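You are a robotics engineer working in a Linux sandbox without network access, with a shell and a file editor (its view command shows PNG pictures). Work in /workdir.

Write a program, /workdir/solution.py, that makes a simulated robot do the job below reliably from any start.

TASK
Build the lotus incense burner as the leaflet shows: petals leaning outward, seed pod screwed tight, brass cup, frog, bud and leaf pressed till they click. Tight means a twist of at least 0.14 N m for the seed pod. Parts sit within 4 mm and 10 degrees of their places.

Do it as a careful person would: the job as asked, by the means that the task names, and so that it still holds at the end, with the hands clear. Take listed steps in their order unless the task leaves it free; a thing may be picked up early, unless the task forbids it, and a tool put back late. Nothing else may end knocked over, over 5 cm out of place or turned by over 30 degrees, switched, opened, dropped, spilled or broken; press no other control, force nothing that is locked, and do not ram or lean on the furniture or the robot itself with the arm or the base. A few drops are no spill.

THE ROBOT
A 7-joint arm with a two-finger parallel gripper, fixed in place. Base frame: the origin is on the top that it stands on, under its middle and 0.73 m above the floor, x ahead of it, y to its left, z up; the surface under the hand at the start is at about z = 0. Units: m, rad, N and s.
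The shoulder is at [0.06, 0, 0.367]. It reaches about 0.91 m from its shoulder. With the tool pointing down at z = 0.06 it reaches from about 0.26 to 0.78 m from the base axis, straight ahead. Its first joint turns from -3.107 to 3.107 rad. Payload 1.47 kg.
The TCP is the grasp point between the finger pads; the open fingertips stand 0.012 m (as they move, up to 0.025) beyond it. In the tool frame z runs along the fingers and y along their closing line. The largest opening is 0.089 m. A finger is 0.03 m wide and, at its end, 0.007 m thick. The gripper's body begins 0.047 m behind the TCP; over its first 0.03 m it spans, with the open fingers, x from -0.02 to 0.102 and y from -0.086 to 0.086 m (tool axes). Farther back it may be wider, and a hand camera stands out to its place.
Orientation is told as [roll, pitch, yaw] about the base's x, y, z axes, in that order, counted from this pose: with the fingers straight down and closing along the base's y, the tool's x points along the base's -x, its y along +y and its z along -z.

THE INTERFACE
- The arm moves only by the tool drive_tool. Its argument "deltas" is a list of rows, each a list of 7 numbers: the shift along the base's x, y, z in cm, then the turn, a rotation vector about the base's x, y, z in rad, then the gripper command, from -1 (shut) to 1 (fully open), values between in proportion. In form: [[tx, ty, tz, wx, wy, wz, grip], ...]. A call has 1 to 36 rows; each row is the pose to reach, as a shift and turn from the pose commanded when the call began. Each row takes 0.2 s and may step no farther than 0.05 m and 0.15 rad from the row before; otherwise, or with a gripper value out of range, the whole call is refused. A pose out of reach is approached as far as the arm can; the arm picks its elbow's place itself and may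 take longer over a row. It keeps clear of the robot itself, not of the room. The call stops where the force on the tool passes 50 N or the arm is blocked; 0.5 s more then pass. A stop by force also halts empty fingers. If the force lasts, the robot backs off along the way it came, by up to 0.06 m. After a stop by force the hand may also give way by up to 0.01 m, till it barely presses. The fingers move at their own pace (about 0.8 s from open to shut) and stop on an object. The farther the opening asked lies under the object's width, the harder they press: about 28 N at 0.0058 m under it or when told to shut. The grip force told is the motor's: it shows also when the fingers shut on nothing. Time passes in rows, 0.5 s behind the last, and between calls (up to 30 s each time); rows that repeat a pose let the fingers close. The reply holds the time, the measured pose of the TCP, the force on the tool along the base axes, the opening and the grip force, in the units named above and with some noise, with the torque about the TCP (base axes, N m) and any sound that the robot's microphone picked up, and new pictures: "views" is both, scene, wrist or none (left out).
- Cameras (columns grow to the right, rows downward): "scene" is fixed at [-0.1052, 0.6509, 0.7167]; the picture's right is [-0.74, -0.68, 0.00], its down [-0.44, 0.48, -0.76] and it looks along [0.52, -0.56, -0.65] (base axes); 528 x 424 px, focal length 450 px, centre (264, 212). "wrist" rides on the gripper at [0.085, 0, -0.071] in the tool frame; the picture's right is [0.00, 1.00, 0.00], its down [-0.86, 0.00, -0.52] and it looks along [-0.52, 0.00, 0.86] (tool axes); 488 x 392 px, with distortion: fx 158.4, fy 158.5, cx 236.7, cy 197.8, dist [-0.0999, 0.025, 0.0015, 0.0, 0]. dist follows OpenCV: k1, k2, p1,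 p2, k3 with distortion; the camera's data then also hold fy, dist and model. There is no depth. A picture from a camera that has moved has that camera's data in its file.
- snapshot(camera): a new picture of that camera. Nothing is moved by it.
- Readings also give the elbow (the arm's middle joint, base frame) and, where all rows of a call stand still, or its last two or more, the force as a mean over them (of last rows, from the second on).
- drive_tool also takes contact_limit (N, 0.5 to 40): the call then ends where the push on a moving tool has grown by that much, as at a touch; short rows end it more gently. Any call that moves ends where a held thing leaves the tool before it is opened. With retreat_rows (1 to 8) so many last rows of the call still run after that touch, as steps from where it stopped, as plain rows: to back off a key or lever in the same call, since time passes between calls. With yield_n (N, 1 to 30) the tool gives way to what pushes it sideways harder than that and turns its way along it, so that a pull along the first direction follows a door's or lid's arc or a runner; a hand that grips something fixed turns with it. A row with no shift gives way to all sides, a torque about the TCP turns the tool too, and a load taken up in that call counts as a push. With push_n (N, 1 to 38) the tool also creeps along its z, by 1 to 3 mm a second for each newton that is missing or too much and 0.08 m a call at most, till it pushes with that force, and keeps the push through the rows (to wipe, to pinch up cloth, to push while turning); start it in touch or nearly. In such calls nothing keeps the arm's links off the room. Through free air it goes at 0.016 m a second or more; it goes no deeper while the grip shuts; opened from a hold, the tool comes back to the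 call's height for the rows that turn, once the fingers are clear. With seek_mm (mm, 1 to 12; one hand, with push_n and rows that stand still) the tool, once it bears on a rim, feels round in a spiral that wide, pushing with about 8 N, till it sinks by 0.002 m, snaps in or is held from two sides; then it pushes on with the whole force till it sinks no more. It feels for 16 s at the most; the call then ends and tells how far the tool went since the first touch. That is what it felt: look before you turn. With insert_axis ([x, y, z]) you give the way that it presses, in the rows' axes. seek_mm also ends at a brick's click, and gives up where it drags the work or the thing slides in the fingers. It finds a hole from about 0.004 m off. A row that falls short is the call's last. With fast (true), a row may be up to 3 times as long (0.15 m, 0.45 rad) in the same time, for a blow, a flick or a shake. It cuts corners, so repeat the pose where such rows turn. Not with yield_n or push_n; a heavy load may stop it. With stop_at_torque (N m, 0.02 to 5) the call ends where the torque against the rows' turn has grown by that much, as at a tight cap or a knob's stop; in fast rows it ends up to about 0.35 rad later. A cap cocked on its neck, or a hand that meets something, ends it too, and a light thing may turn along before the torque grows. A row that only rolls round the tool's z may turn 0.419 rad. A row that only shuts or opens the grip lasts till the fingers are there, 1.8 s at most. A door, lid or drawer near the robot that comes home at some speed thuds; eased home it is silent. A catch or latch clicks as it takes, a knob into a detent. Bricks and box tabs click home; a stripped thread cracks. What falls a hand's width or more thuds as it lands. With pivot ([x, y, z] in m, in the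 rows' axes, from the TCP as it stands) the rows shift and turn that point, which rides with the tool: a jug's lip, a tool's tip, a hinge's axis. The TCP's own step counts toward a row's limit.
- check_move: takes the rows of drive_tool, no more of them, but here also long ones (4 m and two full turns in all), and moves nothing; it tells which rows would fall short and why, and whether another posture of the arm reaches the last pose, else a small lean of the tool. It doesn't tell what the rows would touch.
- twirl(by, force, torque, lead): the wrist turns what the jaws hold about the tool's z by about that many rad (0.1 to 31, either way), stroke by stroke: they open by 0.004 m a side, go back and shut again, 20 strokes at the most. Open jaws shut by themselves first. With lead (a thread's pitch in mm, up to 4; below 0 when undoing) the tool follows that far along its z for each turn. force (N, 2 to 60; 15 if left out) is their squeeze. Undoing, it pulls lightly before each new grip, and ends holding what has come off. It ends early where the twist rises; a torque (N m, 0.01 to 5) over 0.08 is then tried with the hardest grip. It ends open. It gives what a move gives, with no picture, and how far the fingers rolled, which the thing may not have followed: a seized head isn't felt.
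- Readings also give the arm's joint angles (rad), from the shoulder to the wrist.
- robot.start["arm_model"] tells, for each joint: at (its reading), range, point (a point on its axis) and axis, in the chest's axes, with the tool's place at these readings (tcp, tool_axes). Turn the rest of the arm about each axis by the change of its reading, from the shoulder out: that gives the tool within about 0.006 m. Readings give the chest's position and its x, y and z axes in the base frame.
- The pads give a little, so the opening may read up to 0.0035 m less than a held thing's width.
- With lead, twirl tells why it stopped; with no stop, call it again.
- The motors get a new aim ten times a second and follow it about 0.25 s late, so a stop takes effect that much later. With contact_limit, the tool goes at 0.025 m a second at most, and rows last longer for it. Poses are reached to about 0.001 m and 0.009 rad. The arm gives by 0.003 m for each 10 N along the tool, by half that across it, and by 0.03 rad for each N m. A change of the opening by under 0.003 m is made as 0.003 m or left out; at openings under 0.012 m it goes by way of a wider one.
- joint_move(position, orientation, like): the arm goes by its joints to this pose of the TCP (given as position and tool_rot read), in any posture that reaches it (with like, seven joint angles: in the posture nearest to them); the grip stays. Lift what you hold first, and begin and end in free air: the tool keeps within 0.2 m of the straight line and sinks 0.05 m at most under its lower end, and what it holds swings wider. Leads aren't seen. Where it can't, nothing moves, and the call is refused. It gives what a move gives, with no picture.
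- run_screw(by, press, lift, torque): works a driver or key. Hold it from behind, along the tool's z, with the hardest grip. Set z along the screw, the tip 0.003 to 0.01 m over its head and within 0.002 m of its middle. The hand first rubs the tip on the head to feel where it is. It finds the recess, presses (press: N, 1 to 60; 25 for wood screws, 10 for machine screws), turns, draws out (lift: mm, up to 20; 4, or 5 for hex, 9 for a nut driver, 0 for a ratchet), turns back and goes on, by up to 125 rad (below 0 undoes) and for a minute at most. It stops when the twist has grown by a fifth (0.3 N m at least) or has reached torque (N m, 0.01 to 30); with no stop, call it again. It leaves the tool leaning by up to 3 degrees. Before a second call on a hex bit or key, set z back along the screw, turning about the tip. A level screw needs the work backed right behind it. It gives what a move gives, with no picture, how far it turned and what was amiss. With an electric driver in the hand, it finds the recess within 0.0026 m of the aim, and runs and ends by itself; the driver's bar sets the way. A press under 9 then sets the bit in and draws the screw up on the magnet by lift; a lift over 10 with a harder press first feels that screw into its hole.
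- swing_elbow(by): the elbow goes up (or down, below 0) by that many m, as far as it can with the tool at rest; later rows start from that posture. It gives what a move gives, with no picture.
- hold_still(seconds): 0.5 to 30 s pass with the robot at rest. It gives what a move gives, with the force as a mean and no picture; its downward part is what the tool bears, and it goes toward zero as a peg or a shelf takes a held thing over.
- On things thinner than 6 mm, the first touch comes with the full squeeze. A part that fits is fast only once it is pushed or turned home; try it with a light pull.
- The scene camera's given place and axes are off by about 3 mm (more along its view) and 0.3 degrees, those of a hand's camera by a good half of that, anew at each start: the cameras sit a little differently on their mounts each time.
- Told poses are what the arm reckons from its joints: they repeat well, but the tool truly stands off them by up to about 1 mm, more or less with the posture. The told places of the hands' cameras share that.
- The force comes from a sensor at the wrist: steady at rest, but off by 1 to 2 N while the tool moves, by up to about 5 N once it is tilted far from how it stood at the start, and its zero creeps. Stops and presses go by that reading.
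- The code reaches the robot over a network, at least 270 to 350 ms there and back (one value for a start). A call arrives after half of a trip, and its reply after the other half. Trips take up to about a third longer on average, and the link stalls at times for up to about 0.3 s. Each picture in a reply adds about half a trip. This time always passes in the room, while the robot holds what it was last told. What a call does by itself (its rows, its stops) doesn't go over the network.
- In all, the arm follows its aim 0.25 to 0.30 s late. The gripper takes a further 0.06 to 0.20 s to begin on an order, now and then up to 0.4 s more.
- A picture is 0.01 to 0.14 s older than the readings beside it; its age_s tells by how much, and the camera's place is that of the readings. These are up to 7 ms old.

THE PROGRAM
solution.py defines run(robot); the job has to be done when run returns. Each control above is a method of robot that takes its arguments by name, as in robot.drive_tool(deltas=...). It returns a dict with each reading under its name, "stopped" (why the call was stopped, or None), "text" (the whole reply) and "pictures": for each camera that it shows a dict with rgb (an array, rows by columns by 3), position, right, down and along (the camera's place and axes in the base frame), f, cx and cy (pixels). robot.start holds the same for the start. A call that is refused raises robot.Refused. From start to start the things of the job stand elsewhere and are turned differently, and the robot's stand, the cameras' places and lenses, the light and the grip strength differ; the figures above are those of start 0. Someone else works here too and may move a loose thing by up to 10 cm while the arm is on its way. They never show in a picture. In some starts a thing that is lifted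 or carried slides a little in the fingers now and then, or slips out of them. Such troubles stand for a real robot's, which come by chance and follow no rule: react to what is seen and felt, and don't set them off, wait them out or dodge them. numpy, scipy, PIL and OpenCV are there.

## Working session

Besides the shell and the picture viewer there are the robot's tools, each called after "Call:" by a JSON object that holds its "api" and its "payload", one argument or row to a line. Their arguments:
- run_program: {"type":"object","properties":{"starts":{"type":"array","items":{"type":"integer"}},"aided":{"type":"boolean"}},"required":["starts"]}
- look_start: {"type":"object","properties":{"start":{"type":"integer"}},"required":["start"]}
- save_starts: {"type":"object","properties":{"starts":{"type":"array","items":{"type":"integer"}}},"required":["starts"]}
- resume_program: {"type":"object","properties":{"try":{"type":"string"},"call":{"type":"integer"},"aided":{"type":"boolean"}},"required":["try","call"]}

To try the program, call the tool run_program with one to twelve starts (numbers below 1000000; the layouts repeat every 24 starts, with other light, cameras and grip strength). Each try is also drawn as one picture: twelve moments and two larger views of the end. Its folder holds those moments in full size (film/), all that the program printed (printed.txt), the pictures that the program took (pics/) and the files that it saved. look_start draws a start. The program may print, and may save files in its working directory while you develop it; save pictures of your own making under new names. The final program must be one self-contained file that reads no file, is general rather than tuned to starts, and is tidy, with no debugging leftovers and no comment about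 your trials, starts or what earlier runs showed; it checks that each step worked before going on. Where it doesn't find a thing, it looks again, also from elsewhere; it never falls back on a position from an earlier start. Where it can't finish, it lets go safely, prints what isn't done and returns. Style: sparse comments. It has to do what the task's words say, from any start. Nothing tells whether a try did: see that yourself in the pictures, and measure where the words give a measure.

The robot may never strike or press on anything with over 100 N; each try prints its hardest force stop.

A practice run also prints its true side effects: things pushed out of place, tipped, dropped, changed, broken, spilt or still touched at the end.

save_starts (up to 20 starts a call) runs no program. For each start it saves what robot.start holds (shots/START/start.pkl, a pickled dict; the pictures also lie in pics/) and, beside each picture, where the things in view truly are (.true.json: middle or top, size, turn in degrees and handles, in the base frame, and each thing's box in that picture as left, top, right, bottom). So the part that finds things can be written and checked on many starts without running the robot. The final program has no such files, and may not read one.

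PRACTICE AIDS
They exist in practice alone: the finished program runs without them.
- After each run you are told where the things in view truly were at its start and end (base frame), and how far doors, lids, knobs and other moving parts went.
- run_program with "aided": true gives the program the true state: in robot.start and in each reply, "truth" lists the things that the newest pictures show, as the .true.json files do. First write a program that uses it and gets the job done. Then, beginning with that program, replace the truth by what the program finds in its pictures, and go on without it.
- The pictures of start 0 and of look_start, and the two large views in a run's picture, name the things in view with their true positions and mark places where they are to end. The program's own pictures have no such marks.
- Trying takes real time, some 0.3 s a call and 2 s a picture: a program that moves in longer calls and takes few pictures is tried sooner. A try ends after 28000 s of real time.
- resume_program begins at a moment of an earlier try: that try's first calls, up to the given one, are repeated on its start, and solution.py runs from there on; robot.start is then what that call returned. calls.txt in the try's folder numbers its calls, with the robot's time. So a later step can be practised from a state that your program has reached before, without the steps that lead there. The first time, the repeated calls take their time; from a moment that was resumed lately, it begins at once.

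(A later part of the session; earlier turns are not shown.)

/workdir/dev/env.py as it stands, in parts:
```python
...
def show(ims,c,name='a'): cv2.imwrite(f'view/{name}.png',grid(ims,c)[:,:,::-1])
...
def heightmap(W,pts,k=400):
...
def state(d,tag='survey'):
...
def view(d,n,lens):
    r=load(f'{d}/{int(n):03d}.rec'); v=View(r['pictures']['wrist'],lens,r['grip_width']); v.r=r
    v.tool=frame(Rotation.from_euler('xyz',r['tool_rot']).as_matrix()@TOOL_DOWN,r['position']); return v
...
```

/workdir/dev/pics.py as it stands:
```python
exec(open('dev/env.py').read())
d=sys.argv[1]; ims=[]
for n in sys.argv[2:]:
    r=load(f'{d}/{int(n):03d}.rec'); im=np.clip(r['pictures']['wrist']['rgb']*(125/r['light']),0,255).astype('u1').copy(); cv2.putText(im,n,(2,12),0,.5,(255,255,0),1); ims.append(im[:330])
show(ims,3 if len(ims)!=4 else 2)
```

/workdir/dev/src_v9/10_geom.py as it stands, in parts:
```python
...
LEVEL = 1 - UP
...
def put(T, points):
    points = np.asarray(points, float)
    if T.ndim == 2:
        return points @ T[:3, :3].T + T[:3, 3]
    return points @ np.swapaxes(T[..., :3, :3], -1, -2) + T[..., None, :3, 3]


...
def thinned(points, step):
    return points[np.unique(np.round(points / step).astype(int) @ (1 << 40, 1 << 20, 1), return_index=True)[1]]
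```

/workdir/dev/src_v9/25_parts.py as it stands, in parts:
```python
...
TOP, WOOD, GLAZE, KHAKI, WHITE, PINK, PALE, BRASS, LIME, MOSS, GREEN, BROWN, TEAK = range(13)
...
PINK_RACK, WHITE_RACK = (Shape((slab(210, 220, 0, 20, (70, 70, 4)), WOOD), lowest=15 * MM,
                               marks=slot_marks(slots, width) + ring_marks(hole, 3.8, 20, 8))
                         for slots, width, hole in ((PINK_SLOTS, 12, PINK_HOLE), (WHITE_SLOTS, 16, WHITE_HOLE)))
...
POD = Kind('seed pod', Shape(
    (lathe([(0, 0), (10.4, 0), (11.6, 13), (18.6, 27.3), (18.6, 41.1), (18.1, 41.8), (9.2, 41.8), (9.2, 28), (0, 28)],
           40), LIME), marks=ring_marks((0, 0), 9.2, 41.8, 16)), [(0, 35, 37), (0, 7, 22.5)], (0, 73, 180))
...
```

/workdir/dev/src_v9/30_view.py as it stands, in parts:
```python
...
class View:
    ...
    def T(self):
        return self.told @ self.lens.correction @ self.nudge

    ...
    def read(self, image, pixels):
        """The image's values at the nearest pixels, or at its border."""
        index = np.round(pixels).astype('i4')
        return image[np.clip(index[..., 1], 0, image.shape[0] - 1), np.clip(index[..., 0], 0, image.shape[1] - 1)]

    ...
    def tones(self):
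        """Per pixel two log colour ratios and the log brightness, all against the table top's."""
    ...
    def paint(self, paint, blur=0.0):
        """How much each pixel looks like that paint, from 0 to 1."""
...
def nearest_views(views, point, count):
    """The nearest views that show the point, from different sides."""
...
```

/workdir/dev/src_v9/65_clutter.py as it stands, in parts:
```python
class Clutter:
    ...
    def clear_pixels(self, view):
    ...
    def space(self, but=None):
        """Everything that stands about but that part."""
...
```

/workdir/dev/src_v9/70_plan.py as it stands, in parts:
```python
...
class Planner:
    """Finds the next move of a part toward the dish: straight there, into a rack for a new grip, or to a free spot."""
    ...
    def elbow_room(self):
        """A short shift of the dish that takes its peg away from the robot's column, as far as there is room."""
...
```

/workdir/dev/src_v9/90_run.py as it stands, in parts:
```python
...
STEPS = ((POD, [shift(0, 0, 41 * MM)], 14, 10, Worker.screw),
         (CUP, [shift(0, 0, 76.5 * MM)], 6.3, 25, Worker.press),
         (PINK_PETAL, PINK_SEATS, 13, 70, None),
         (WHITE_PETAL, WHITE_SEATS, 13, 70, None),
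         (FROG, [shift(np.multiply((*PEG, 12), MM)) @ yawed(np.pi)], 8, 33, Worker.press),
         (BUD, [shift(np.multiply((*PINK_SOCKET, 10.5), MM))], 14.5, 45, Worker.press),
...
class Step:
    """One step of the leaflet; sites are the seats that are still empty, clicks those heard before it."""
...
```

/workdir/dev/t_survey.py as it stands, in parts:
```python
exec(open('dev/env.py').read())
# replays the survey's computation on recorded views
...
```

```bash
cd /workdir; sed -n 96,305p src/30_view.py
```

```text
    def paint(self, paint, blur=0.0):
        """How much each pixel looks like that paint, from 0 to 1."""
        def make():
            if blur:
                return cv2.GaussianBlur(self.paint(paint), (0, 0), blur)
            red, blue, level = np.moveaxis(self.tones(), -1, 0)
            hue, slack, low, high, dim, bright = PAINTS[paint]
            strength = np.hypot(red, blue)
            off = np.abs((np.arctan2(blue, red) - hue * DEG + np.pi) % (2 * np.pi) - np.pi)
            misfit = np.square(np.maximum(off - slack * DEG, 0) * strength / (0.015 + 0.06 * strength)) * (slack < 90)
            misfit += np.square((strength - np.clip(strength, low, high)) / (0.02 + 0.18 * low))
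            misfit += np.square((level - np.clip(level, dim, bright)) / 0.09)
            return np.exp(-0.5 * misfit).astype('f4')
        return self.kept((paint, blur), make)

    def edges(self, at, normal, reach):
        """Offset along each normal of the nearest clear edge, and how clear it is."""
        steps = np.arange(-reach - 2, reach + 2.01, 0.5)
        line, side = at[:, None] + steps[:, None] * normal[:, None], normal[:, None, ::-1] * (0.7, -0.7)
        image = self.kept('image', lambda: self.rgb.astype('f4') * np.float32(110 / self.lens.light))
        profile = sum(cv2.remap(image, (line + s * side).astype('f4'), None, cv2.INTER_CUBIC,
                                borderMode=cv2.BORDER_REPLICATE) for s in (-1, 0, 1)) / 3
        slope, steps = profile[:, 2:] - profile[:, :-2], steps[2:-2]
        grey = slope.mean(-1, keepdims=True)
        strength = np.sqrt(grey[..., 0] ** 2 + 3 * ((slope - grey) ** 2).sum(-1))
        left, peak, right = strength[:, :-2], strength[:, 1:-1], strength[:, 2:]
        merit = (peak >= right) & (peak > left) & (np.abs(steps) <= reach)
        merit = merit * np.sqrt(peak) * np.minimum(peak / 8, 1) * np.exp(-0.6 * (steps / reach) ** 2)
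        best = merit.argmax(1)
        left, peak, right = (a[np.arange(len(at)), best] for a in (left, peak, right))
        offset = steps[best] + 0.25 * (left - right) / np.minimum(left - 2 * peak + right, -1e-6)
        found = merit.max(1) > 0
        return offset * found, np.clip((peak - 2) / 12, 0, 1) * found


def twist(x):
    return pose(x[3:], x[:3])


def spread(T, slide, lift, tip, spin):
    """Covariance of a pose, in its own axes, from deviations along and about the level and upright axes."""
    axes = np.kron(np.eye(2), T[:3, :3])
    return axes.T @ np.diag(np.square([slide, slide, lift, tip, tip, spin])) @ axes


def fit(shape, T, prior, views, reaches, covers=(), ground=None, slack=0.25 * MM, calibrate=False):
    """Fits a shape's edges to the views, past the covers (shape, pose) and above the ground.

    Each view may be nudged by the slack, and may show the shape swollen by a part of a pixel.
    Returns the pose, the length of the visible outline and the share of it that lies on edges.
    """
    if not views:
        return T, 0.0, 0.0
    size = 12 + 7 * len(views)
    lens, start, seat = views[0].lens, T, views[0].lens.correction
    stiffness = np.diag(1 / np.square(np.r_[np.ones(6), np.repeat((2 * MM, 0.004) if calibrate else (1e-7, 1e-7), 3),
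                                            np.tile([slack] * 3 + [2.5 * slack] * 3 + [0.35], len(views))]))
    stiffness[:6, :6] = inv(prior)
    x, visible, support = np.zeros(size), 0.0, 0.0
    masks = [cover_masks(view, covers, put(T, shape.centre), shape.size) for view in views]
    for reach in reaches:
        rows, misses, weights, visible, support = [], [], [], 0.0, 0.0
        for k, (view, mask) in enumerate(zip(views, masks)):
            points, normal, length = shape.outline(view, T)
            world, first = put(T, points), 12 + 7 * k
            at, depth = view.pixels(world), norm(world - view.T[:3, 3], axis=1)
            seen = view.shows(world, at) & (view.read(mask, at) > depth)
            if ground:
                seen &= ~sunk(world, ground)
            if seen.sum() < 4:
                continue
            points, normal, length, world, at = (a[seen] for a in (points, normal, length, world, at))
            miss, clear = view.edges(at + x[first + 6] * normal, normal, reach)
            pull = np.stack([((view.pixels(world + d) - at) * normal).sum(1) for d in np.eye(3) * 1e-5], 1) * 1e5
            row = np.zeros((len(at), size))
            own, held = pull @ T[:3, :3], pull @ view.T[:3, :3]
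            row[:, :6] = np.hstack([own, np.cross(points, own)])
            row[:, 6:12] = -np.hstack([held, np.cross(put(inv(view.T), world), held)])
            row[:, first:first + 6], row[:, first + 6] = row[:, 6:12], 1
            rows.append(row), misses.append(miss), weights.append(length * clear)
            visible += length.sum()
        if not rows:
            break
        J, miss, weight, step = np.vstack(rows), np.concatenate(misses), np.concatenate(weights), np.zeros(size)
        for scale in np.maximum(reach * np.array([0.8, 0.4, 0.25, 0.25]), 0.35):
            trust = weight / (1 + ((miss - J @ step) / scale) ** 2) ** 1.5 / 0.45 ** 2
            step = np.linalg.solve(J.T @ (trust[:, None] * J) + stiffness, J.T @ (trust * miss) - stiffness @ x)
        x += step
        support = (weight * np.exp(-((miss - J @ step) / 0.7) ** 2)).sum() / visible
        T, lens.correction = start @ twist(x[:6]), seat @ twist(x[6:12]) if calibrate else seat
        for view, nudge in zip(views, x[12:].reshape(-1, 7)):
            view.nudge = twist(nudge[:6])
    for view in views:
        view.nudge = np.eye(4)
    return T, visible, support


def drift(shape, A, B, view):
    """By how many pixels the shape's visible outline differs between two poses."""
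    points, normal, length = shape.outline(view, A)
    at = view.pixels(put(A, points))
    moved = ((view.pixels(put(B, points)) - at) * normal).sum(1)
    weight = length * view.shows(put(A, points), at)
    return np.sqrt((weight * moved ** 2).sum() / (weight.sum() + 1e-9))


def sunk(points, ground):
    height = ground(points)
    return (height > 0) & (points[..., 2] < height + 1 * MM)


def cover_masks(view, covers, centre, size):
    """Per pixel the distance from which on something is hidden by the covers."""
    depth, eye = np.full(view.rgb.shape[:2], 9.0, 'f4'), view.T[:3, 3]
    for shape, T in covers:
        middle = put(T, shape.centre)
        if norm(np.cross(middle - eye, unit(centre - eye))) < shape.size + size:
            mask = cv2.dilate(shape.draw(view, T, np.zeros(depth.shape, 'u1')), np.ones((5, 5), 'u1')) > 0
            depth[mask] = np.minimum(depth[mask], norm(middle - eye) - 0.3 * shape.size)
    return depth


def likeness(shape, poses, views, blur, ground=None):
    """For each pose the seen area that has the shape's paints less that which has not, and the seen area."""
    points, normals, area, paints = shape.spots[:, :3], shape.spots[:, 3:6], shape.spots[:, 6], shape.spots[:, 7]
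    area = area / area.sum()
    if ground:
        area = area * ~sunk(put(poses, points), ground)
    score, total = np.zeros(len(poses)), np.full(len(poses), 1e-6)
    for view in views:
        T = (inv(view.T) @ poses).astype('f4')
        local = put(T, points)
        facing = -(normals @ np.swapaxes(T[:, :3, :3], 1, 2) * unit(local)).sum(-1)
        at = view.project(local)
        weight = area * np.maximum(facing, 0) * ~view.read(view.hand_mask(), at) / len(views)
        for paint in set(shape.paints):
            i = paints == paint
            score += (weight[:, i] * (1.5 * view.read(view.paint(paint, blur), at[:, i]) - 0.5)).sum(1)
        total += weight.sum(1)
    return score, total


def drawn(view, things):
    mask = np.zeros(view.rgb.shape[:2], 'u1')
    for shape, T in things:
        if put(inv(view.T) @ T, shape.centre)[2] > 0.04:
            shape.draw(view, T, mask)
    return mask


def halo(shape, T, view, covers):
    """How much of the shape's main paint lies just outside its outline."""
    points, normal, length = shape.outline(view, T)
    at = view.pixels(put(T, points)) + 2.5 * normal
    length = length * (view.read(cover_masks(view, covers, put(T, shape.centre), shape.size), at) > 8)
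    outside = view.read(drawn(view, [(shape, T)]), at) == 0
    return (length * outside * view.read(view.paint(shape.paints[0]), at)).sum() / (length.sum() + 1e-9)


def climb(merit, poses, pivot, steps, random, keep=24):
    """Improves the best of the poses by random steps (shift, turn) about their pivot; the best come first."""
    values = merit(poses, 0)
    for stage, (slide, turn) in enumerate(steps):
        order = np.argsort(-values)[:max(keep, 3 * keep >> stage)]
        poses, count = poses[order], len(order)
        moves = pose(random.normal(size=(count, 14, 3)) * turn, random.normal(size=(count, 14, 3)) * slide)
        moves[:, 0] = np.eye(4)
        centres = pose(at=put(poses, [pivot]))
        tries = centres @ moves @ inv(centres) @ poses[:, None]
        values = merit(tries.reshape(-1, 4, 4), stage / len(steps)).reshape(count, -1)
        poses, values = tries[np.arange(count), values.argmax(1)], values.max(1)
    return poses[np.argsort(-values)]


def nearest_views(views, point, count):
    """The nearest views that show the point, from different sides."""
    views = [v for v in views if v.shows(point, v.pixels(point)) and v.inside(v.pixels(point), 12)]
    chosen = []
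    for view in sorted(views, key=lambda v: norm(v.T[:3, 3] - point)):
        if all(unit(view.T[:3, 3] - point) @ unit(v.T[:3, 3] - point) < 0.985 for v in chosen):
            chosen.append(view)
    return chosen[:count]


def votes(views, paint, points, size, known=()):
    """How well the views agree on a patch of that paint and about that size at the points, known things aside."""
    score, total = np.zeros(len(points)), np.zeros(len(points))
    for view in views:
        at, far = view.pixels(points), norm(points - view.T[:3, 3], axis=1)
        taken = drawn(view, [(shape, T) for shape, T in known if paint in shape.paints])
        image = view.paint(paint) * (1 - cv2.dilate(taken, np.ones((3, 3), 'u1')))
        blur = max(0.25 * size * view.focal[0] / (view.T[2, 3] + 0.05), 0.6)
        patch = cv2.GaussianBlur(image, (0, 0), blur) - cv2.GaussianBlur(image, (0, 0), 4 * blur)
        weight = view.shows(points, at) * np.minimum(0.4 / far, 1.2) ** 3
        score += weight * view.read(patch, at)
        total += weight
    return score / (total + 0.6)


def table_colour(views):
    """The colour of the top, as the commonest dull colour in the views."""
    colours = np.vstack([view.rgb[4:220:3, ::3].reshape(-1, 3) for view in views]) + 1.0
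    ratios = np.log(colours[:, ::2] / colours[:, 1:2])
    mode = np.median(ratios, 0)
    for _ in range(8):
        near = norm(ratios - mode, axis=1) < 0.06
        mode = np.median(ratios[near], 0)
    return np.median(colours[near, 1]) * np.exp([mode[0], 0, mode[1]])
```

```bash
cd /workdir; export OMP_NUM_THREADS=1; sed -n '/^#474/,/^#485/p' runs/036_start105/log.txt | cut -c1-200; grep -n "check_move" runs/036_start105/calls.txt | sed -n '60,64p' | cut -c1-300; cat > /tmp/t.py <<'E'
exec(open('dev/env.py').read())
ims=[]
for s,tag in((105,'055'),(90,'254'),(93,'218'),(104,'survey')):
    d=f'runs/036_start{s}'; W,K=state(d,tag); ims.append(heightmap(W,K.points))
    if s==105:
        pod=[p for p in W.parts if p.kind is POD][0]
        P=Planner(K,Step(W.dish,0,*STEPS[0]),pod,W.q); print(P.elbow_room(), W.dish.T[:3,3], put(inv(W.leaflet),W.dish.T[:3,3]))
        things=np.vstack([P.space.rough,P.space.fine]); r=norm((things-W.dish.T[:3,3])*LEVEL,axis=1); t=things[(r>0.122)&(r<0.16)]; print(len(t)); print(thinned(t*(1,1,1),0.03).round(3)[:40])
show(ims,2)
E
python /tmp/t.py; cat src/50_hand.py
```

```text
#474 c1203 t2507 frog 333,240,21 t1 y178 m0.85 v2
  plan 1.5 dish 181,54,12 t0 y172 lean 1 0 pad 4,-0,21  in 1s
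  held #477 w34.0 s0.33 3.9,-0.3,21.0 -0,-1,-1
  refused 448,196,263 > 385,85,227 q 99,-28,-38,270,218,-39,-148
   #478 h79.0 -0.0,-0.4 r 0.3,-0.9,0.9 s59 f84/5 F -1,-0,-0 
! #478 c1223 advance the place is out of reach
  replan 6.3 spot 203,352,22 t0 y40 lean None 2 pad 4,0,21  in 5s
  refused 340,106,198 > 378,258,220 q 111,-15,-22,272,145,-7,-241
   #480 h80.0 0.9,0.2 r 0.1,0.3,0.1 s60 f84/5 F -1,0,-1 
   #481 h21.8 0.1,0.5 r -0.0,-0.4,0.1 s65 f84/5 F -0,-0,-0 
#485 c1244 t2591 frog 203,351,21 t2 y40 m0.85 v2
1166:1166 2438.4 s check_move
1188:1188 2476.0 s check_move
1205:1205 2513.9 s check_move
1222:1222 2545.9 s check_move
1233:1233 2570.5 s check_move
[0.03 0.01 0.  ] [ 0.27  0.04 -0.  ] [-0.18  0.01 -0.  ]
786
[[ 0.13 -0.04  0.  ]
 [ 0.13 -0.04  0.04]
 [ 0.13 -0.04  0.07]
 [ 0.13 -0.04  0.09]
 [ 0.12 -0.02  0.12]
 [ 0.12 -0.02  0.14]
 [ 0.12 -0.02  0.17]
 [ 0.12 -0.02  0.2 ]
 [ 0.12 -0.02  0.23]
 [ 0.12 -0.02  0.27]
 [ 0.12 -0.02  0.29]
 [ 0.12 -0.02  0.33]
 [ 0.12 -0.02  0.35]
 [ 0.12 -0.02  0.39]
 [ 0.12 -0.02  0.41]
 [ 0.11  0.01  0.  ]
 [ 0.11  0.01  0.04]
 [ 0.11  0.01  0.07]
 [ 0.11  0.01  0.09]
 [ 0.13  0.    0.12]
 [ 0.13  0.    0.14]
 [ 0.13  0.    0.17]
 [ 0.13  0.    0.2 ]
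 [ 0.13  0.    0.23]
 [ 0.13  0.    0.27]
 [ 0.13  0.    0.29]
 [ 0.13  0.    0.33]
 [ 0.13  0.    0.35]
 [ 0.13  0.    0.39]
 [ 0.13  0.    0.41]
 [ 0.11  0.03  0.  ]
 [ 0.11  0.03  0.04]
 [ 0.11  0.03  0.07]
 [ 0.11  0.03  0.09]
 [ 0.12  0.02  0.12]
 [ 0.12  0.02  0.14]
 [ 0.12  0.02  0.17]
 [ 0.12  0.02  0.2 ]
 [ 0.12  0.02  0.23]
 [ 0.12  0.02  0.27]]
WIDEST = 0.089
CAMERA = frame(np.array([(0, 1, 0), (-0.8555, 0, -0.5178), (-0.5178, 0, 0.8555)]).T, (0.085, 0, -0.071))


def fingertip(opening):
    return np.sqrt((55 * MM) ** 2 - (opening / 2 - 9 * MM) ** 2) - 29.7 * MM


def hand_blocks(inner, outer):
    """The hand as blocks (x from, x to, |y| from, |y| to, z to) that reach back along the tool without end."""
    a, b, tip = inner / 2 / MM, outer / 2 / MM, fingertip(inner) / MM
    return MM * np.array([(-15, 15, a, b + 7, tip), (-15, 15, a, b + 12, tip - 18), (-17, 17, a, b + 24, tip - 37),
                          (-19, 19, a, b + 40, tip - 51), (-23, 23, -1, 56, -45), (-40, 40, -1, 52, -75),
                          (20, 84, -1, 23, -66), (80, 117, -1, 23, -57), (-58, 0, -1, 25, -88)])


def block_corners(blocks):
    return np.vstack([lattice(b[:2], (-b[3], b[3]), (b[4], -0.1)) for b in blocks])


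class HandField:
    """Distances to the hand with its fingers anywhere between two openings, on a grid of 1 mm in the tool's frame."""
    LOW, HIGH, FAR = np.array([-80, 0, -170]), np.array([145, 115, 52]), 20 * MM

    def __init__(self, inner, outer):
        blocks = hand_blocks(inner, outer)
        self.corners = np.vstack([block_corners(blocks), block_corners(blocks[:1] * (0.33, 0.33, 1, 1, 1))])
        x, y, z = (np.arange(a, b + 1, dtype='f4') * np.float32(MM) for a, b in zip(self.LOW, self.HIGH))
        best = np.full((len(x), len(y), len(z)), self.FAR ** 2, 'f4')
        for x0, x1, y0, y1, z1 in blocks.astype('f4'):
            dx, dy, dz = ((v - np.clip(v, a, b)) ** 2 for v, a, b in ((x, x0, x1), (y, y0, y1), (z, -0.15, z1)))
            np.minimum(best, dx[:, None, None] + dy[:, None] + dz, out=best)
        self.grid = np.sqrt(best).astype('f2')

    def room(self, points, offsets):
        """The least distance of the points (tool's frame) from the hand, moved by each of the offsets."""
        points = np.round(np.c_[points[:, 0], np.abs(points[:, 1]), points[:, 2]] / MM).astype('i4') - self.LOW
        top = self.HIGH - self.LOW
        points = points[((points >= 0) & (points <= top)).all(1)]
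        points = points[self.grid[tuple(points.T)] < 0.99 * self.FAR]
        moved = np.clip(points - np.round(offsets / MM).astype('i4')[:, None], 0, top)
        return self.grid[moved[..., 0], moved[..., 1], moved[..., 2]].min(1, initial=self.FAR)


def own_body(foot):
    """Points on the robot's mounting plate and column, and on the post beside them."""
    plate = lattice(np.arange(-140, 141, 10), np.arange(-135, 216, 10), (0, 35, 70, 85, 100)) * MM
    angle, height = lattice(np.arange(0, 6.28, 0.25), np.arange(0.1, 0.9, 0.015)).T
    column = polar(angle, 0.066, height)[height < 0.44] + foot
    return np.vstack([plate, column]), polar(angle, 0.04, height) + (-0.09, 0.16, 0)


class Space:
    """What stands about, as points above a flat top; snags are tool poses at which something went wrong."""

    def __init__(self, chain, fine=(), rough=(), ground=None, snags=()):
        self.chain, self.ground, self.snags = chain, ground, snags
        body, post = own_body(chain.foot)
        self.fine, self.rough = np.vstack([np.zeros((0, 3)), *fine]), np.vstack([body, post, *rough])
        self.own, self.others = cKDTree(body), cKDTree(np.vstack([thinned(self.fine, 8 * MM), post, *rough]))

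    def hand_room(self, T, offsets, field):
        """For poses close together and each offset: the hand's room to things, also when raised, and to the ground."""
        corners = put(T, (field.corners[field.corners[:, 2] > -0.09] + offsets[:, None]).reshape(-1, 3))
        floor = (corners[..., 2] - self.ground(corners)).reshape(len(T), len(offsets), -1).min(-1)
        room, centre = np.zeros(floor.shape), T[:, :3, 3].mean(0)
        far = norm(self.fine - centre, axis=1)
        fine = np.vstack([self.fine[far < 0.05], thinned(self.fine[(far >= 0.05) & (far < 0.2)], 4 * MM)])
        fine = fine[(fine[:, 2] > self.ground(fine) + 0.5 * MM) | (fine[:, 2] > self.ground(centre[None]) + 2 * MM)]
        coarse = thinned(fine, 4 * MM)
        fine = np.vstack([fine] + [(coarse - h * UP)[coarse[:, 2] > h] for h in (0.01, 0.022, 0.04)])
        rough = self.rough[norm(self.rough - centre, axis=1) < 0.22]
        for i in np.flatnonzero(floor.max(1) > 0):
            near, clutter = (field.room(put(inv(T[i]), points), offsets) for points in (fine, rough))
            room[i] = np.minimum(near, clutter - 4 * MM)
        return room, floor

    def arm_room(self, q):
        balls = self.chain.balls(q)
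        room = np.minimum(self.others.query(balls, distance_upper_bound=0.15)[0], balls[..., 2]) - BALLS
        own = self.own.query(balls[:, 4:], distance_upper_bound=0.15)[0] - BALLS[4:]
        return np.minimum(room.min(1), own.min(1))

    def travel_room(self, q, opening, load):
        """Free room around arm, hand and load in postures q, roughly."""
        T = self.chain.forward(q)[0]
        tip, half = fingertip(opening), opening / 2
        points = np.vstack([block_corners(hand_blocks(opening, opening)[[0, 3, 7]]), load,
                            lattice([0], (-half, 0, half), (tip, 0, -0.03)), [(0.06, 0, -0.07)]])
        points = put(T, points)
        room = np.minimum(self.others.query(points, distance_upper_bound=0.1)[0], points[..., 2] - 0.03)
        room = np.minimum(room, self.own.query(points, distance_upper_bound=0.1)[0])
        return np.minimum(room.min(1), self.arm_room(q) + 0.01)

    def postures(self, T, near, raised=None):
        """For each pose the best posture and its cost, which is infinite where there is none.

        With raised poses, it is the posture there from which the arm comes straight to the pose.
        """
        best, costs, chain = np.zeros((len(T), 7)), np.full(len(T), np.inf), self.chain
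        for seed in [np.tile(near, (len(T), 1))] + [chain.seeds(T, swing, flip) for swing, flip in SWINGS]:
            q, done = chain.solve(T, seed)
            i = np.flatnonzero(done)
            if not len(i):
                continue
            q, room = q[i], self.arm_room(q[i])
            slack = np.minimum(q - chain.low, chain.high - q).min(1)
            cost = (0.5 * np.abs(q[:, 2]) + 0.35 * np.abs(q[:, 4]) + 0.12 * np.abs(q - near).max(1)
                    + 1.5 * (q[:, 5] < 0) + 3 * np.maximum(0.35 - np.abs(q[:, 5]), 0)
                    + 4 * np.maximum(0.35 - slack, 0) + 3 * np.maximum(1.0 - q[:, 3], 0)
                    + 40 * np.maximum(0.045 - room, 0))
            better = (room > 0.012) & (cost < costs[i])
            i, q, cost = i[better], q[better], cost[better]
            if raised is not None and len(i):
                above, done = chain.solve(raised[i], q)
                done &= (np.abs(above - q).max(1) < 0.9) & (self.arm_room(above) > 0.012)
                i, q, cost = i[done], above[done], cost[done]
            best[i], costs[i] = q, cost
        return best, costs

    def approaches(self, T, near):
        """For each pose the posture from which to come to it, and the cost of that."""
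        q, cost = self.postures(T, near, lead_in(T)[0])
        trouble = 0.0
        for snag in self.snags:
            alike = np.exp(-(norm(rotvec(T @ inv(snag)), axis=1) / 0.35) ** 2)
            trouble += (0.3 + 2.2 * alike) * (norm(T[:, :3, 3] - snag[:3, 3], axis=1) < 0.025)
        return q, cost + 7 * np.tanh(trouble / 7) + 5 * np.maximum(q[:, 3] - 2.8, 0)

    def hides(self, point, T):
        """Whether something stands between the point and the camera at each tool pose."""
        rays = unit(put(T, [CAMERA[:3, 3]]) - point) * np.arange(0.014, 0.11, 0.005)[:, None]
        return self.others.query(point + rays, distance_upper_bound=0.01)[0].min(1) < 5 * MM


SWINGS = [(swing, False) for swing in (0, 0.6, -0.6, 1.2, -1.2)] + [(swing, True) for swing in (0, 0.7, -0.7)]


class Hand:
    """The robot's calls, with the commanded pose kept track of."""

    def __init__(self, robot):
        self.robot, self.chain = robot, Chain(robot.start)
        self.opening, self.load, self.clicks = WIDEST, np.zeros((0, 3)), 0
        self.random = np.random.default_rng(0)
        self.note(robot.start)
        self.aim = self.at

    def note(self, reply):
        self.reply = reply
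        self.at = frame(Rotation.from_euler('xyz', reply['tool_rot']).as_matrix() @ TOOL_DOWN, reply['position'])
        self.q, self.width = np.array(reply['joint angles']), reply['grip_width']
        self.force = np.array(reply['contact_force'])
        heard = [line for line in reply.get('text', '').split('\n') if line.startswith('heard')]
        self.clicks += any('snap' in line or 'click' in line for line in heard)
        return reply

    def rows(self, path):
        grip = np.clip(2 * self.opening / WIDEST - 1, -1, 1)
        return [[*(100 * (T[:3, 3] - self.aim[:3, 3])).tolist(), *rotvec(T @ inv(self.aim)).tolist(), float(grip)]
                for T in path]

    def call(self, control, **arguments):
        try:
            return self.note(control(**arguments))
        except self.robot.Refused as refusal:
            raise Setback(f'the robot refuses ({refusal})')

    def drive(self, path, **options):
        reply = self.call(self.robot.drive_tool, deltas=self.rows(path), **options)
        self.aim = self.at if reply['stopped'] or 'short' in reply['text'] else path[-1]
        return reply

    def line(self, goal, speed):
        far, turn = gap(self.aim, goal)
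        count = int(np.clip(np.ceil(max(far / (0.2 * speed), turn / 0.1)), 1, 34))
        return list(between(self.aim, goal, np.arange(1, count + 1) / count))

    def move(self, goal, speed=0.1, **options):
        return self.drive(self.line(goal, speed) + [goal], **options)

    def can_move(self, *goals):
        return 'every row is in reach' in self.robot.check_move(deltas=self.rows(goals))['text']

    def grip(self, opening):
        self.opening = opening
        self.drive([self.aim] * 4)

    def jump(self, T, q, splits=3):
        """A joint move; one that the robot refuses is made in halves, and at last as a straight move."""
        angles = Rotation.from_matrix(T[:3, :3] @ TOOL_DOWN).as_euler('xyz')
        try:
            self.call(self.robot.joint_move, position=T[:3, 3].tolist(), orientation=angles.tolist(), like=q.tolist())
            self.aim = T
        except Setback:
            far, turn = gap(self.at, T)
            if far > 0.04 or turn > 0.4 or np.abs(q - self.q).max() > 0.5:
                if not splits:
                    raise
                middle = (self.q + q) / 2
                self.jump(self.chain.forward(middle[None])[0][0], middle, splits - 1)
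                return self.jump(T, q, splits - 1)
            self.move(T, 0.05)
        if self.reply['stopped'] or gap(self.at, T)[0] > 0.025:
            self.aim = self.at
            raise Setback('the arm was stopped on its way')

    def route(self, goal, space):
        """Postures that lead to the goal through free air."""
        start, ends = self.q, space.travel_room(np.array([self.q, goal]), self.opening, self.load)

        def is_free(route, room):
            q = np.vstack([np.linspace(a, b, int(np.abs(b - a).max() / 0.05) + 3) for a, b in zip(route, route[1:])])
            away = np.stack([np.abs(q - end).max(1) for end in (start, goal)], 1)
            needed = np.minimum((ends - 4 * MM + 1.5 * room * away).min(1), room)
            return (space.travel_room(q, self.opening, self.load) >= needed).all()

        def raised(q, by, inward=2):
            T = self.chain.forward(q[None])[0]
            out = T[0, :3, 3] * LEVEL - self.chain.foot
            return self.chain.solve(shift(by * UP + inward * by * (0.4 * unit(out) - out)) @ T, q[None])[0][0]

        ways = [[]] + [[raised((start + goal) / 2, h)] for h in (0.06, 0.15)]
        ways += [[raised(start, h, inward), raised(goal, h, inward)] for inward, h in lattice((0, 2), (0.08, 0.16, 0.26))]
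        for room in (0.04, 0.025):
            for way in ways:
                if is_free([start, *way, goal], room):
                    return [start, *way, goal]
        for room, tries in ((0.025, 150), (0.014, 500)):
            route = self.grow_route(start, goal, partial(is_free, room=room), tries)
            if route:
                return route
        raise Setback('no free way for the arm')

    def grow_route(self, start, goal, is_free, tries):
        """Grows random ways from both ends till two of them can be joined, and cuts the corners."""
        trees, low, high = ([[start]], [[goal]]), self.chain.low + 0.15, self.chain.high - 0.15
        for k in range(tries):
            own, other = trees[k % 2], trees[1 - k % 2]
            target = start + self.random.uniform(-0.1, 1.1) * (goal - start) + self.random.normal(0, 0.5, 7)
            way = min(own, key=lambda way: norm(way[-1] - target))
            q = np.clip(way[-1] + self.random.uniform(0.2, 0.9) * unit(target - way[-1]), low, high)
            if is_free([way[-1], q]):
                own.append(way + [q])
                rest = min(other, key=lambda way: norm(way[-1] - q))
                if is_free([q, rest[-1]]):
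                    stops, route = (own[-1] + rest[::-1])[::-1 if k % 2 else 1], [start]
                    while len(stops) > 1:
                        stops = stops[max(i for i in range(1, len(stops)) if i == 1 or is_free([stops[0], stops[i]])):]
                        route.append(stops[0])
                    return route
        return None

    def legs(self, a, b, space):
        """Splits a joint move till the tool keeps near its straight line, and the finer the less room there is."""
        q = np.linspace(a, b, 9)
        path = self.chain.forward(q)[0][:, :3, 3]
        bow = norm(path - np.linspace(path[0], path[-1], 9), axis=1).max()
        room = space.travel_room(q[2:-2], self.opening, self.load) if len(self.load) else space.arm_room(q[1:-1])
        is_short = np.abs(b - a).max() < 0.3 + 8 * max(room.min(), 0.02)
        if is_short and bow < 0.14 and path[:, 2].min() > min(path[0, 2], path[-1, 2]) - 0.03:
            return [b]
        return self.legs(a, (a + b) / 2, space) + self.legs((a + b) / 2, b, space)

    def travel(self, T, q, space):
        route = self.route(q, space)
        stops = [stop for a, b in zip(route, route[1:]) for stop in self.legs(a, b, space)]
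        for stop in stops[:-1]:
            self.jump(self.chain.forward(stop[None])[0][0], stop)
        self.jump(T, q)

    def face(self, target, eyes, space, limit=0.02):
        """Takes the camera to the handiest of the given places, with the target in its free view."""
        rays = unit(np.asarray(target) - np.atleast_2d(eyes))
        turns = unit(np.cross(UP, rays + (1e-6, 0, 0))) * np.arccos(rays[:, 2:])
        sights = pose(turns, np.atleast_2d(eyes))[:, None, None] @ yawed(np.arange(0, 360, 30) * DEG)[:, None]
        T = (sights @ pose(np.outer((-8 * DEG, -22 * DEG), (1, 0, 0))) @ inv(CAMERA)).reshape(-1, 4, 4)
        T = T[T[:, 2, 2] < -0.5]
        q, cost = space.postures(T, self.q)
        cost += 0.25 * np.abs(q - self.q).max(1) + 1.5 * (1 + T[:, 2, 2])
        cost[space.travel_room(q, self.opening, self.load) < limit] = np.inf
        for i in np.argsort(cost)[:4]:
            if np.isfinite(cost[i]):
                try:
                    self.travel(T[i], q[i], space)
                    return True
                except Setback:
                    continue
        return False
```

View /workdir/view/a.png

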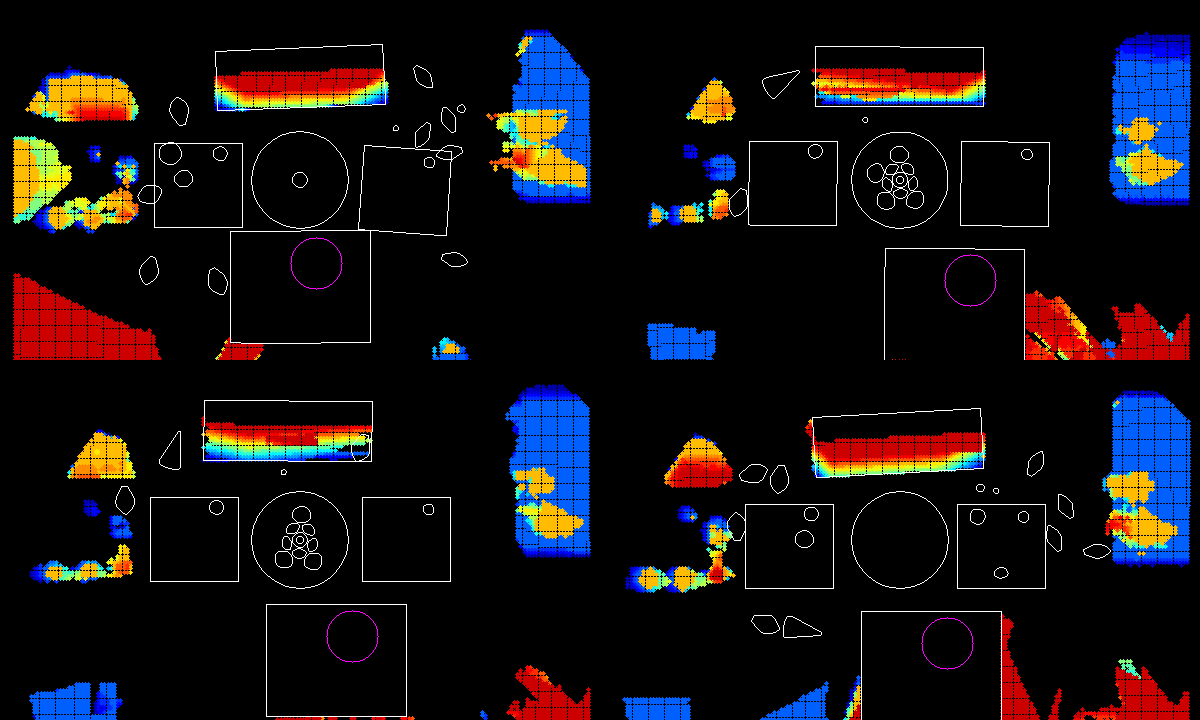

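```bash
cd /workdir; export OMP_NUM_THREADS=1; sed -n '172,190p' runs/036_start105/calls.txt | cut -c1-200; head -4 runs/036_start93/log.txt | cut -c1-200; grep -n "survey" runs/036_start*/log.txt | cut -c1-170; python dev/pics.py runs/036_start93 216 217 218 219 220 225 ; cp view/a.png view/b.png;  python dev/pics.py runs/036_start90 252 253 254 255 264 265 266 267 269
```

```text
172 445.5 s drive_tool
173 447.2 s drive_tool
174 448.9 s drive_tool
175 450.6 s drive_tool
176 452.2 s drive_tool
177 453.9 s drive_tool
178 455.4 s drive_tool
179 457.5 s drive_tool
180 459.4 s drive_tool
181 461.7 s drive_tool
182 463.3 s drive_tool
183 465.2 s joint_move
184 466.8 s joint_move
185 467.9 s drive_tool
186 470.0 s joint_move
187 471.8 s joint_move
188 472.8 s drive_tool
189 475.7 s joint_move
190 476.7 s drive_tool
survey 54.2 2 se90/2 bu81/3 le87/74 fr75/1 pi88/69 pi90/69 pi90/69 pi83/38 pi76/3 wh77/51 wh91/51 wh89/51 wh84/26 wh49/66 br82/1 in85/0
#15 c33 t85 seed pod 377,-75,20 t2 y-110 m0.87 v2
  plan 0.2 dish 302,131,41 t0 y7 lean 9 8 pad -0,-0,13  out 1s
  held #18 w36.5 s0.83 0.4,1.0,13.2 1,0,0
runs/036_start103/log.txt:1:survey 66.7 2 se86/1 bu82/3 le83/1 fr83/1 pi91/69 pi89/70 pi89/70 pi90/70 pi87/114 wh92/51 wh94/51 wh88/51 wh90/0 wh81/1 br85/2 in91/0
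runs/036_start104/log.txt:1:survey 54.6 2 se89/2 bu83/3 le81/74 fr76/1 pi88/69 pi88/69 pi91/68 pi85/69 pi67/3 wh84/51 wh91/51 wh88/51 wh85/1 wh91/51 br80/1 in90/0
runs/036_start105/log.txt:1:survey 59.6 2 se86/0 bu82/3 le82/0 fr85/1 pi89/66 pi86/69 pi90/69 pi88/68 pi89/69 wh93/1 wh93/52 wh84/23 wh91/51 wh64/52 br87/1 in94/0
runs/036_start109/log.txt:1:survey 57.1 2 se90/0 bu76/3 le78/73 fr69/0 pi84/70 pi81/113 pi86/70 pi84/69 pi78/2 wh90/51 wh90/51 wh94/1 wh85/1 wh70/0 br78/0 in80/1
runs/036_start88/log.txt:1:survey 46.8 2 se91/1 bu80/3 le87/0 fr75/1 pi90/69 pi89/69 pi77/69 pi89/67 pi77/1 wh87/50 wh87/1 wh82/2 wh92/51 wh90/51 br84/2 in83/0
runs/036_start89/log.txt:1:survey 54.3 2 se89/2 bu84/3 le70/74 fr72/1 pi88/68 pi88/69 pi86/69 pi88/69 pi85/69 wh89/45 wh93/51 wh85/51 wh88/49 wh87/51 br86/1 in81/0
runs/036_start90/log.txt:1:survey 56.0 2 se90/1 bu82/3 le85/74 fr78/1 pi91/70 pi89/69 pi90/66 pi88/69 pi79/1 wh92/1 wh84/51 wh91/51 wh92/51 wh89/51 br86/1 in88/1
runs/036_start91/log.txt:1:survey 62.4 2 se87/1 bu84/3 le83/0 fr82/1 pi87/70 pi81/37 pi90/69 pi84/69 pi86/113 wh91/51 wh92/51 wh94/1 wh74/51 wh72/51 br77/2 in89/0
runs/036_start92/log.txt:3:survey 74.0 2 se86/1 bu79/2 le71/89 fr73/0 pi83/70 pi75/38 pi82/69 pi64/2 pi59/40 wh89/45 wh89/51 wh87/51 wh88/51 wh90/52 br77/179 in86/0
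runs/036_start93/log.txt:1:survey 54.2 2 se90/2 bu81/3 le87/74 fr75/1 pi88/69 pi90/69 pi90/69 pi83/38 pi76/3 wh77/51 wh91/51 wh89/51 wh84/26 wh49/66 br82/1 in85/0
runs/036_start94/log.txt:1:survey 55.3 2 se90/2 bu78/3 le72/87 fr69/1 pi87/70 pi86/69 pi82/69 pi88/70 pi77/6 wh88/51 wh89/51 wh92/51 wh92/51 wh63/1 br63/0 in86/0
runs/036_start95/log.txt:1:survey 51.5 2 se91/1 bu83/2 le83/0 fr80/0 pi90/69 pi90/69 pi91/69 pi88/11 pi72/2 wh94/51 wh93/51 wh93/51 wh95/52 wh94/51 br84/1 in93/0
```

View /workdir/view/b.png

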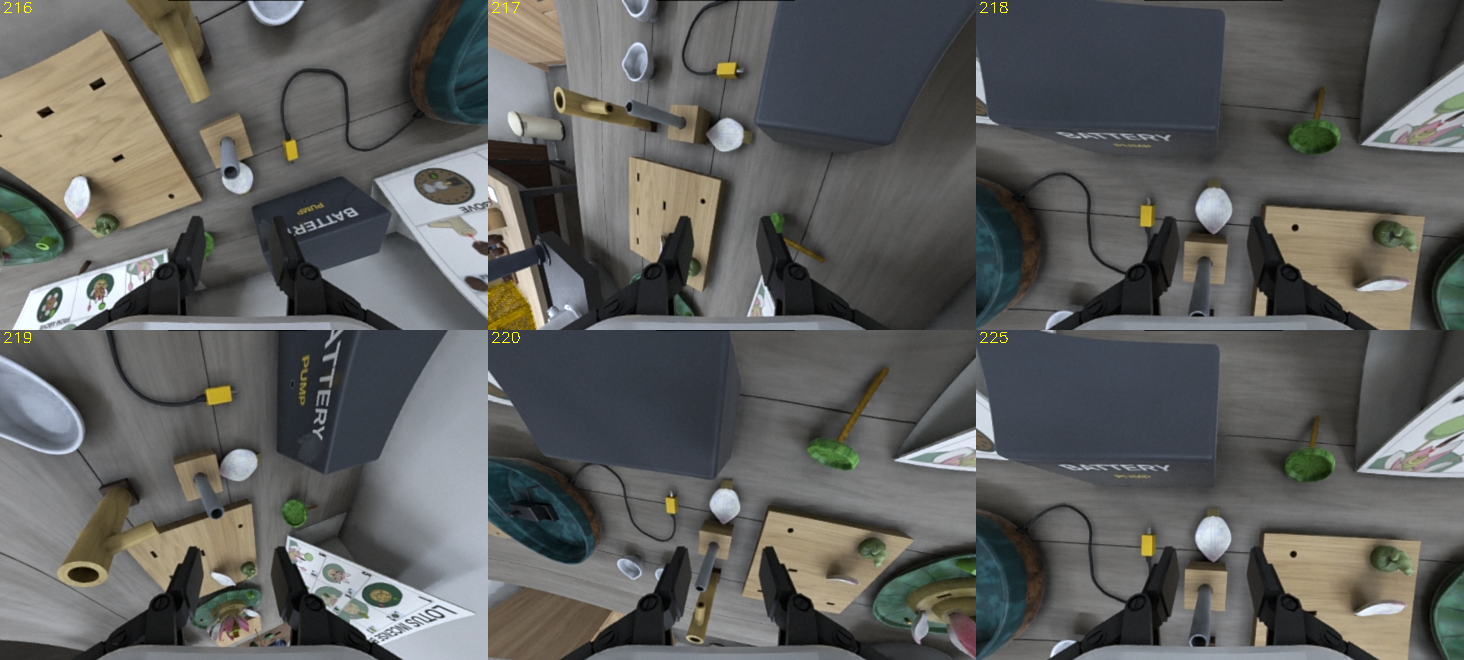

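View /workdir/view/a.png

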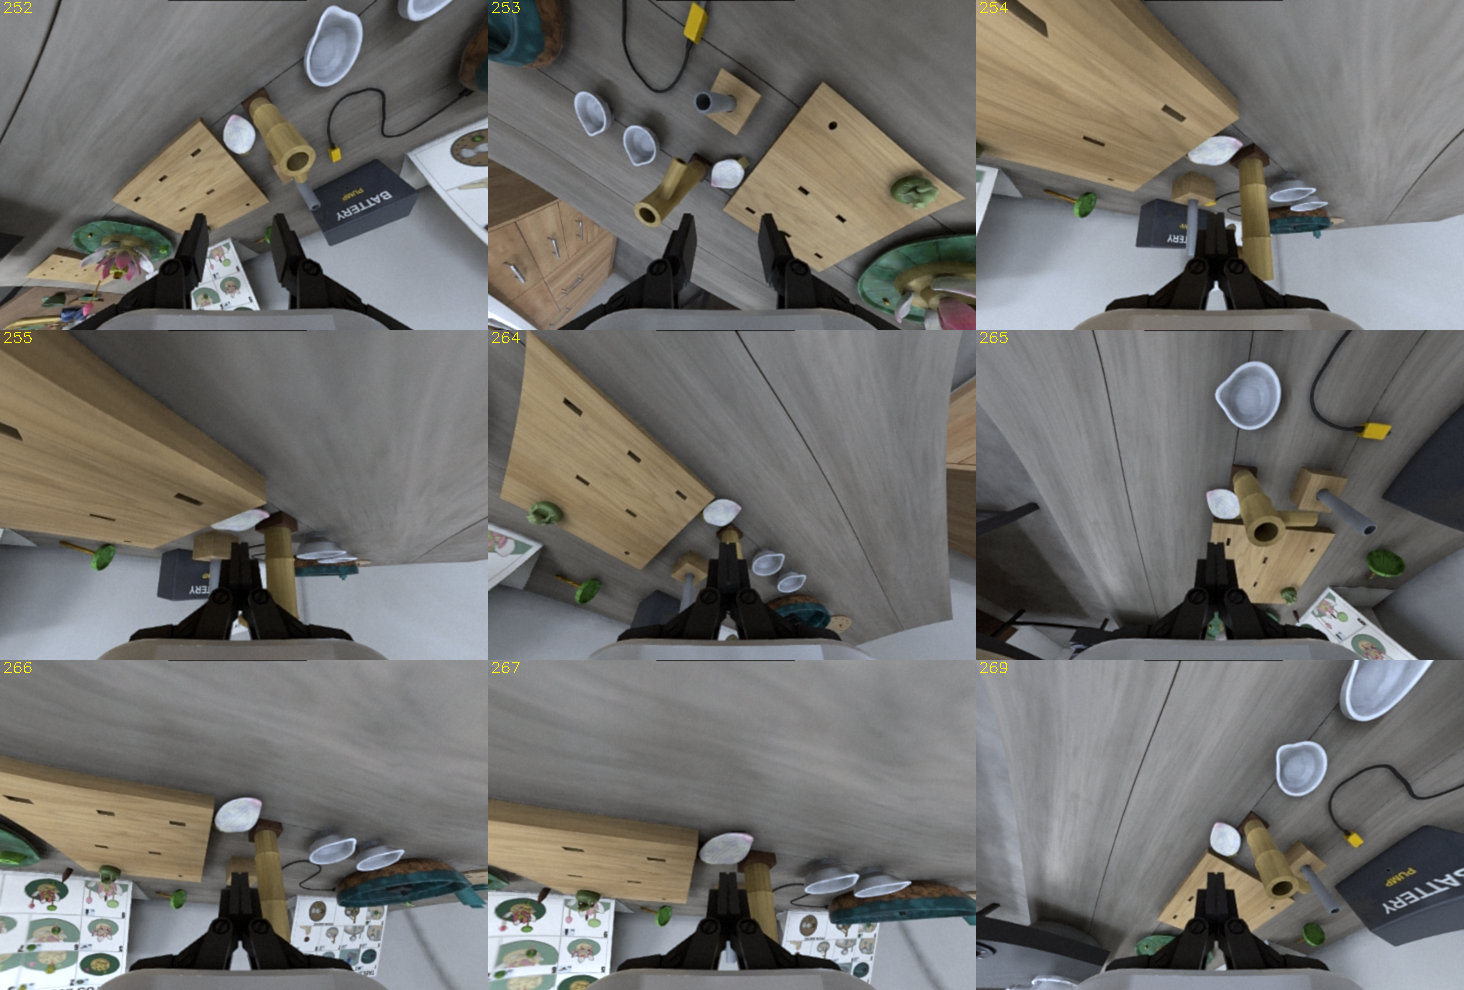

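```bash
cd /workdir; export OMP_NUM_THREADS=1; cat > /tmp/t.py <<'E'
exec(open('dev/env.py').read())
ims=[]
for s,tag,ns in((93,'218',(216,217)),(90,'254',(253,)),(104,'survey',(5,)),(91,'survey',(5,))):
    d=f'runs/036_start{s}'; W,K=state(d,tag)
    if tag=='survey':
        V=[view(d,n,W.lens) for n in range(13)]; r=[x for x in W.racks if x.shape is WHITE_RACK][0]; p=put(r.T,(0.04,0.18,0.06)); ns=[V.index(nearest_views(V,p,1)[0])]
    for n in ns:
        v=view(d,n,W.lens); t=v.tones()
        blue=np.clip((t[...,1]-t[...,0])*800+60,0,255).astype('u1')
        ims+=[v.rgb,np.dstack([blue]*3),np.dstack([K.clear_pixels(v)*200,(v.paint(TOP,.7)>.45)*200,(v.paint(TOP,.7)>.45)*200]).astype('u1')]
show(ims,3)
E
python /tmp/t.py
```

```text
(no output)
```

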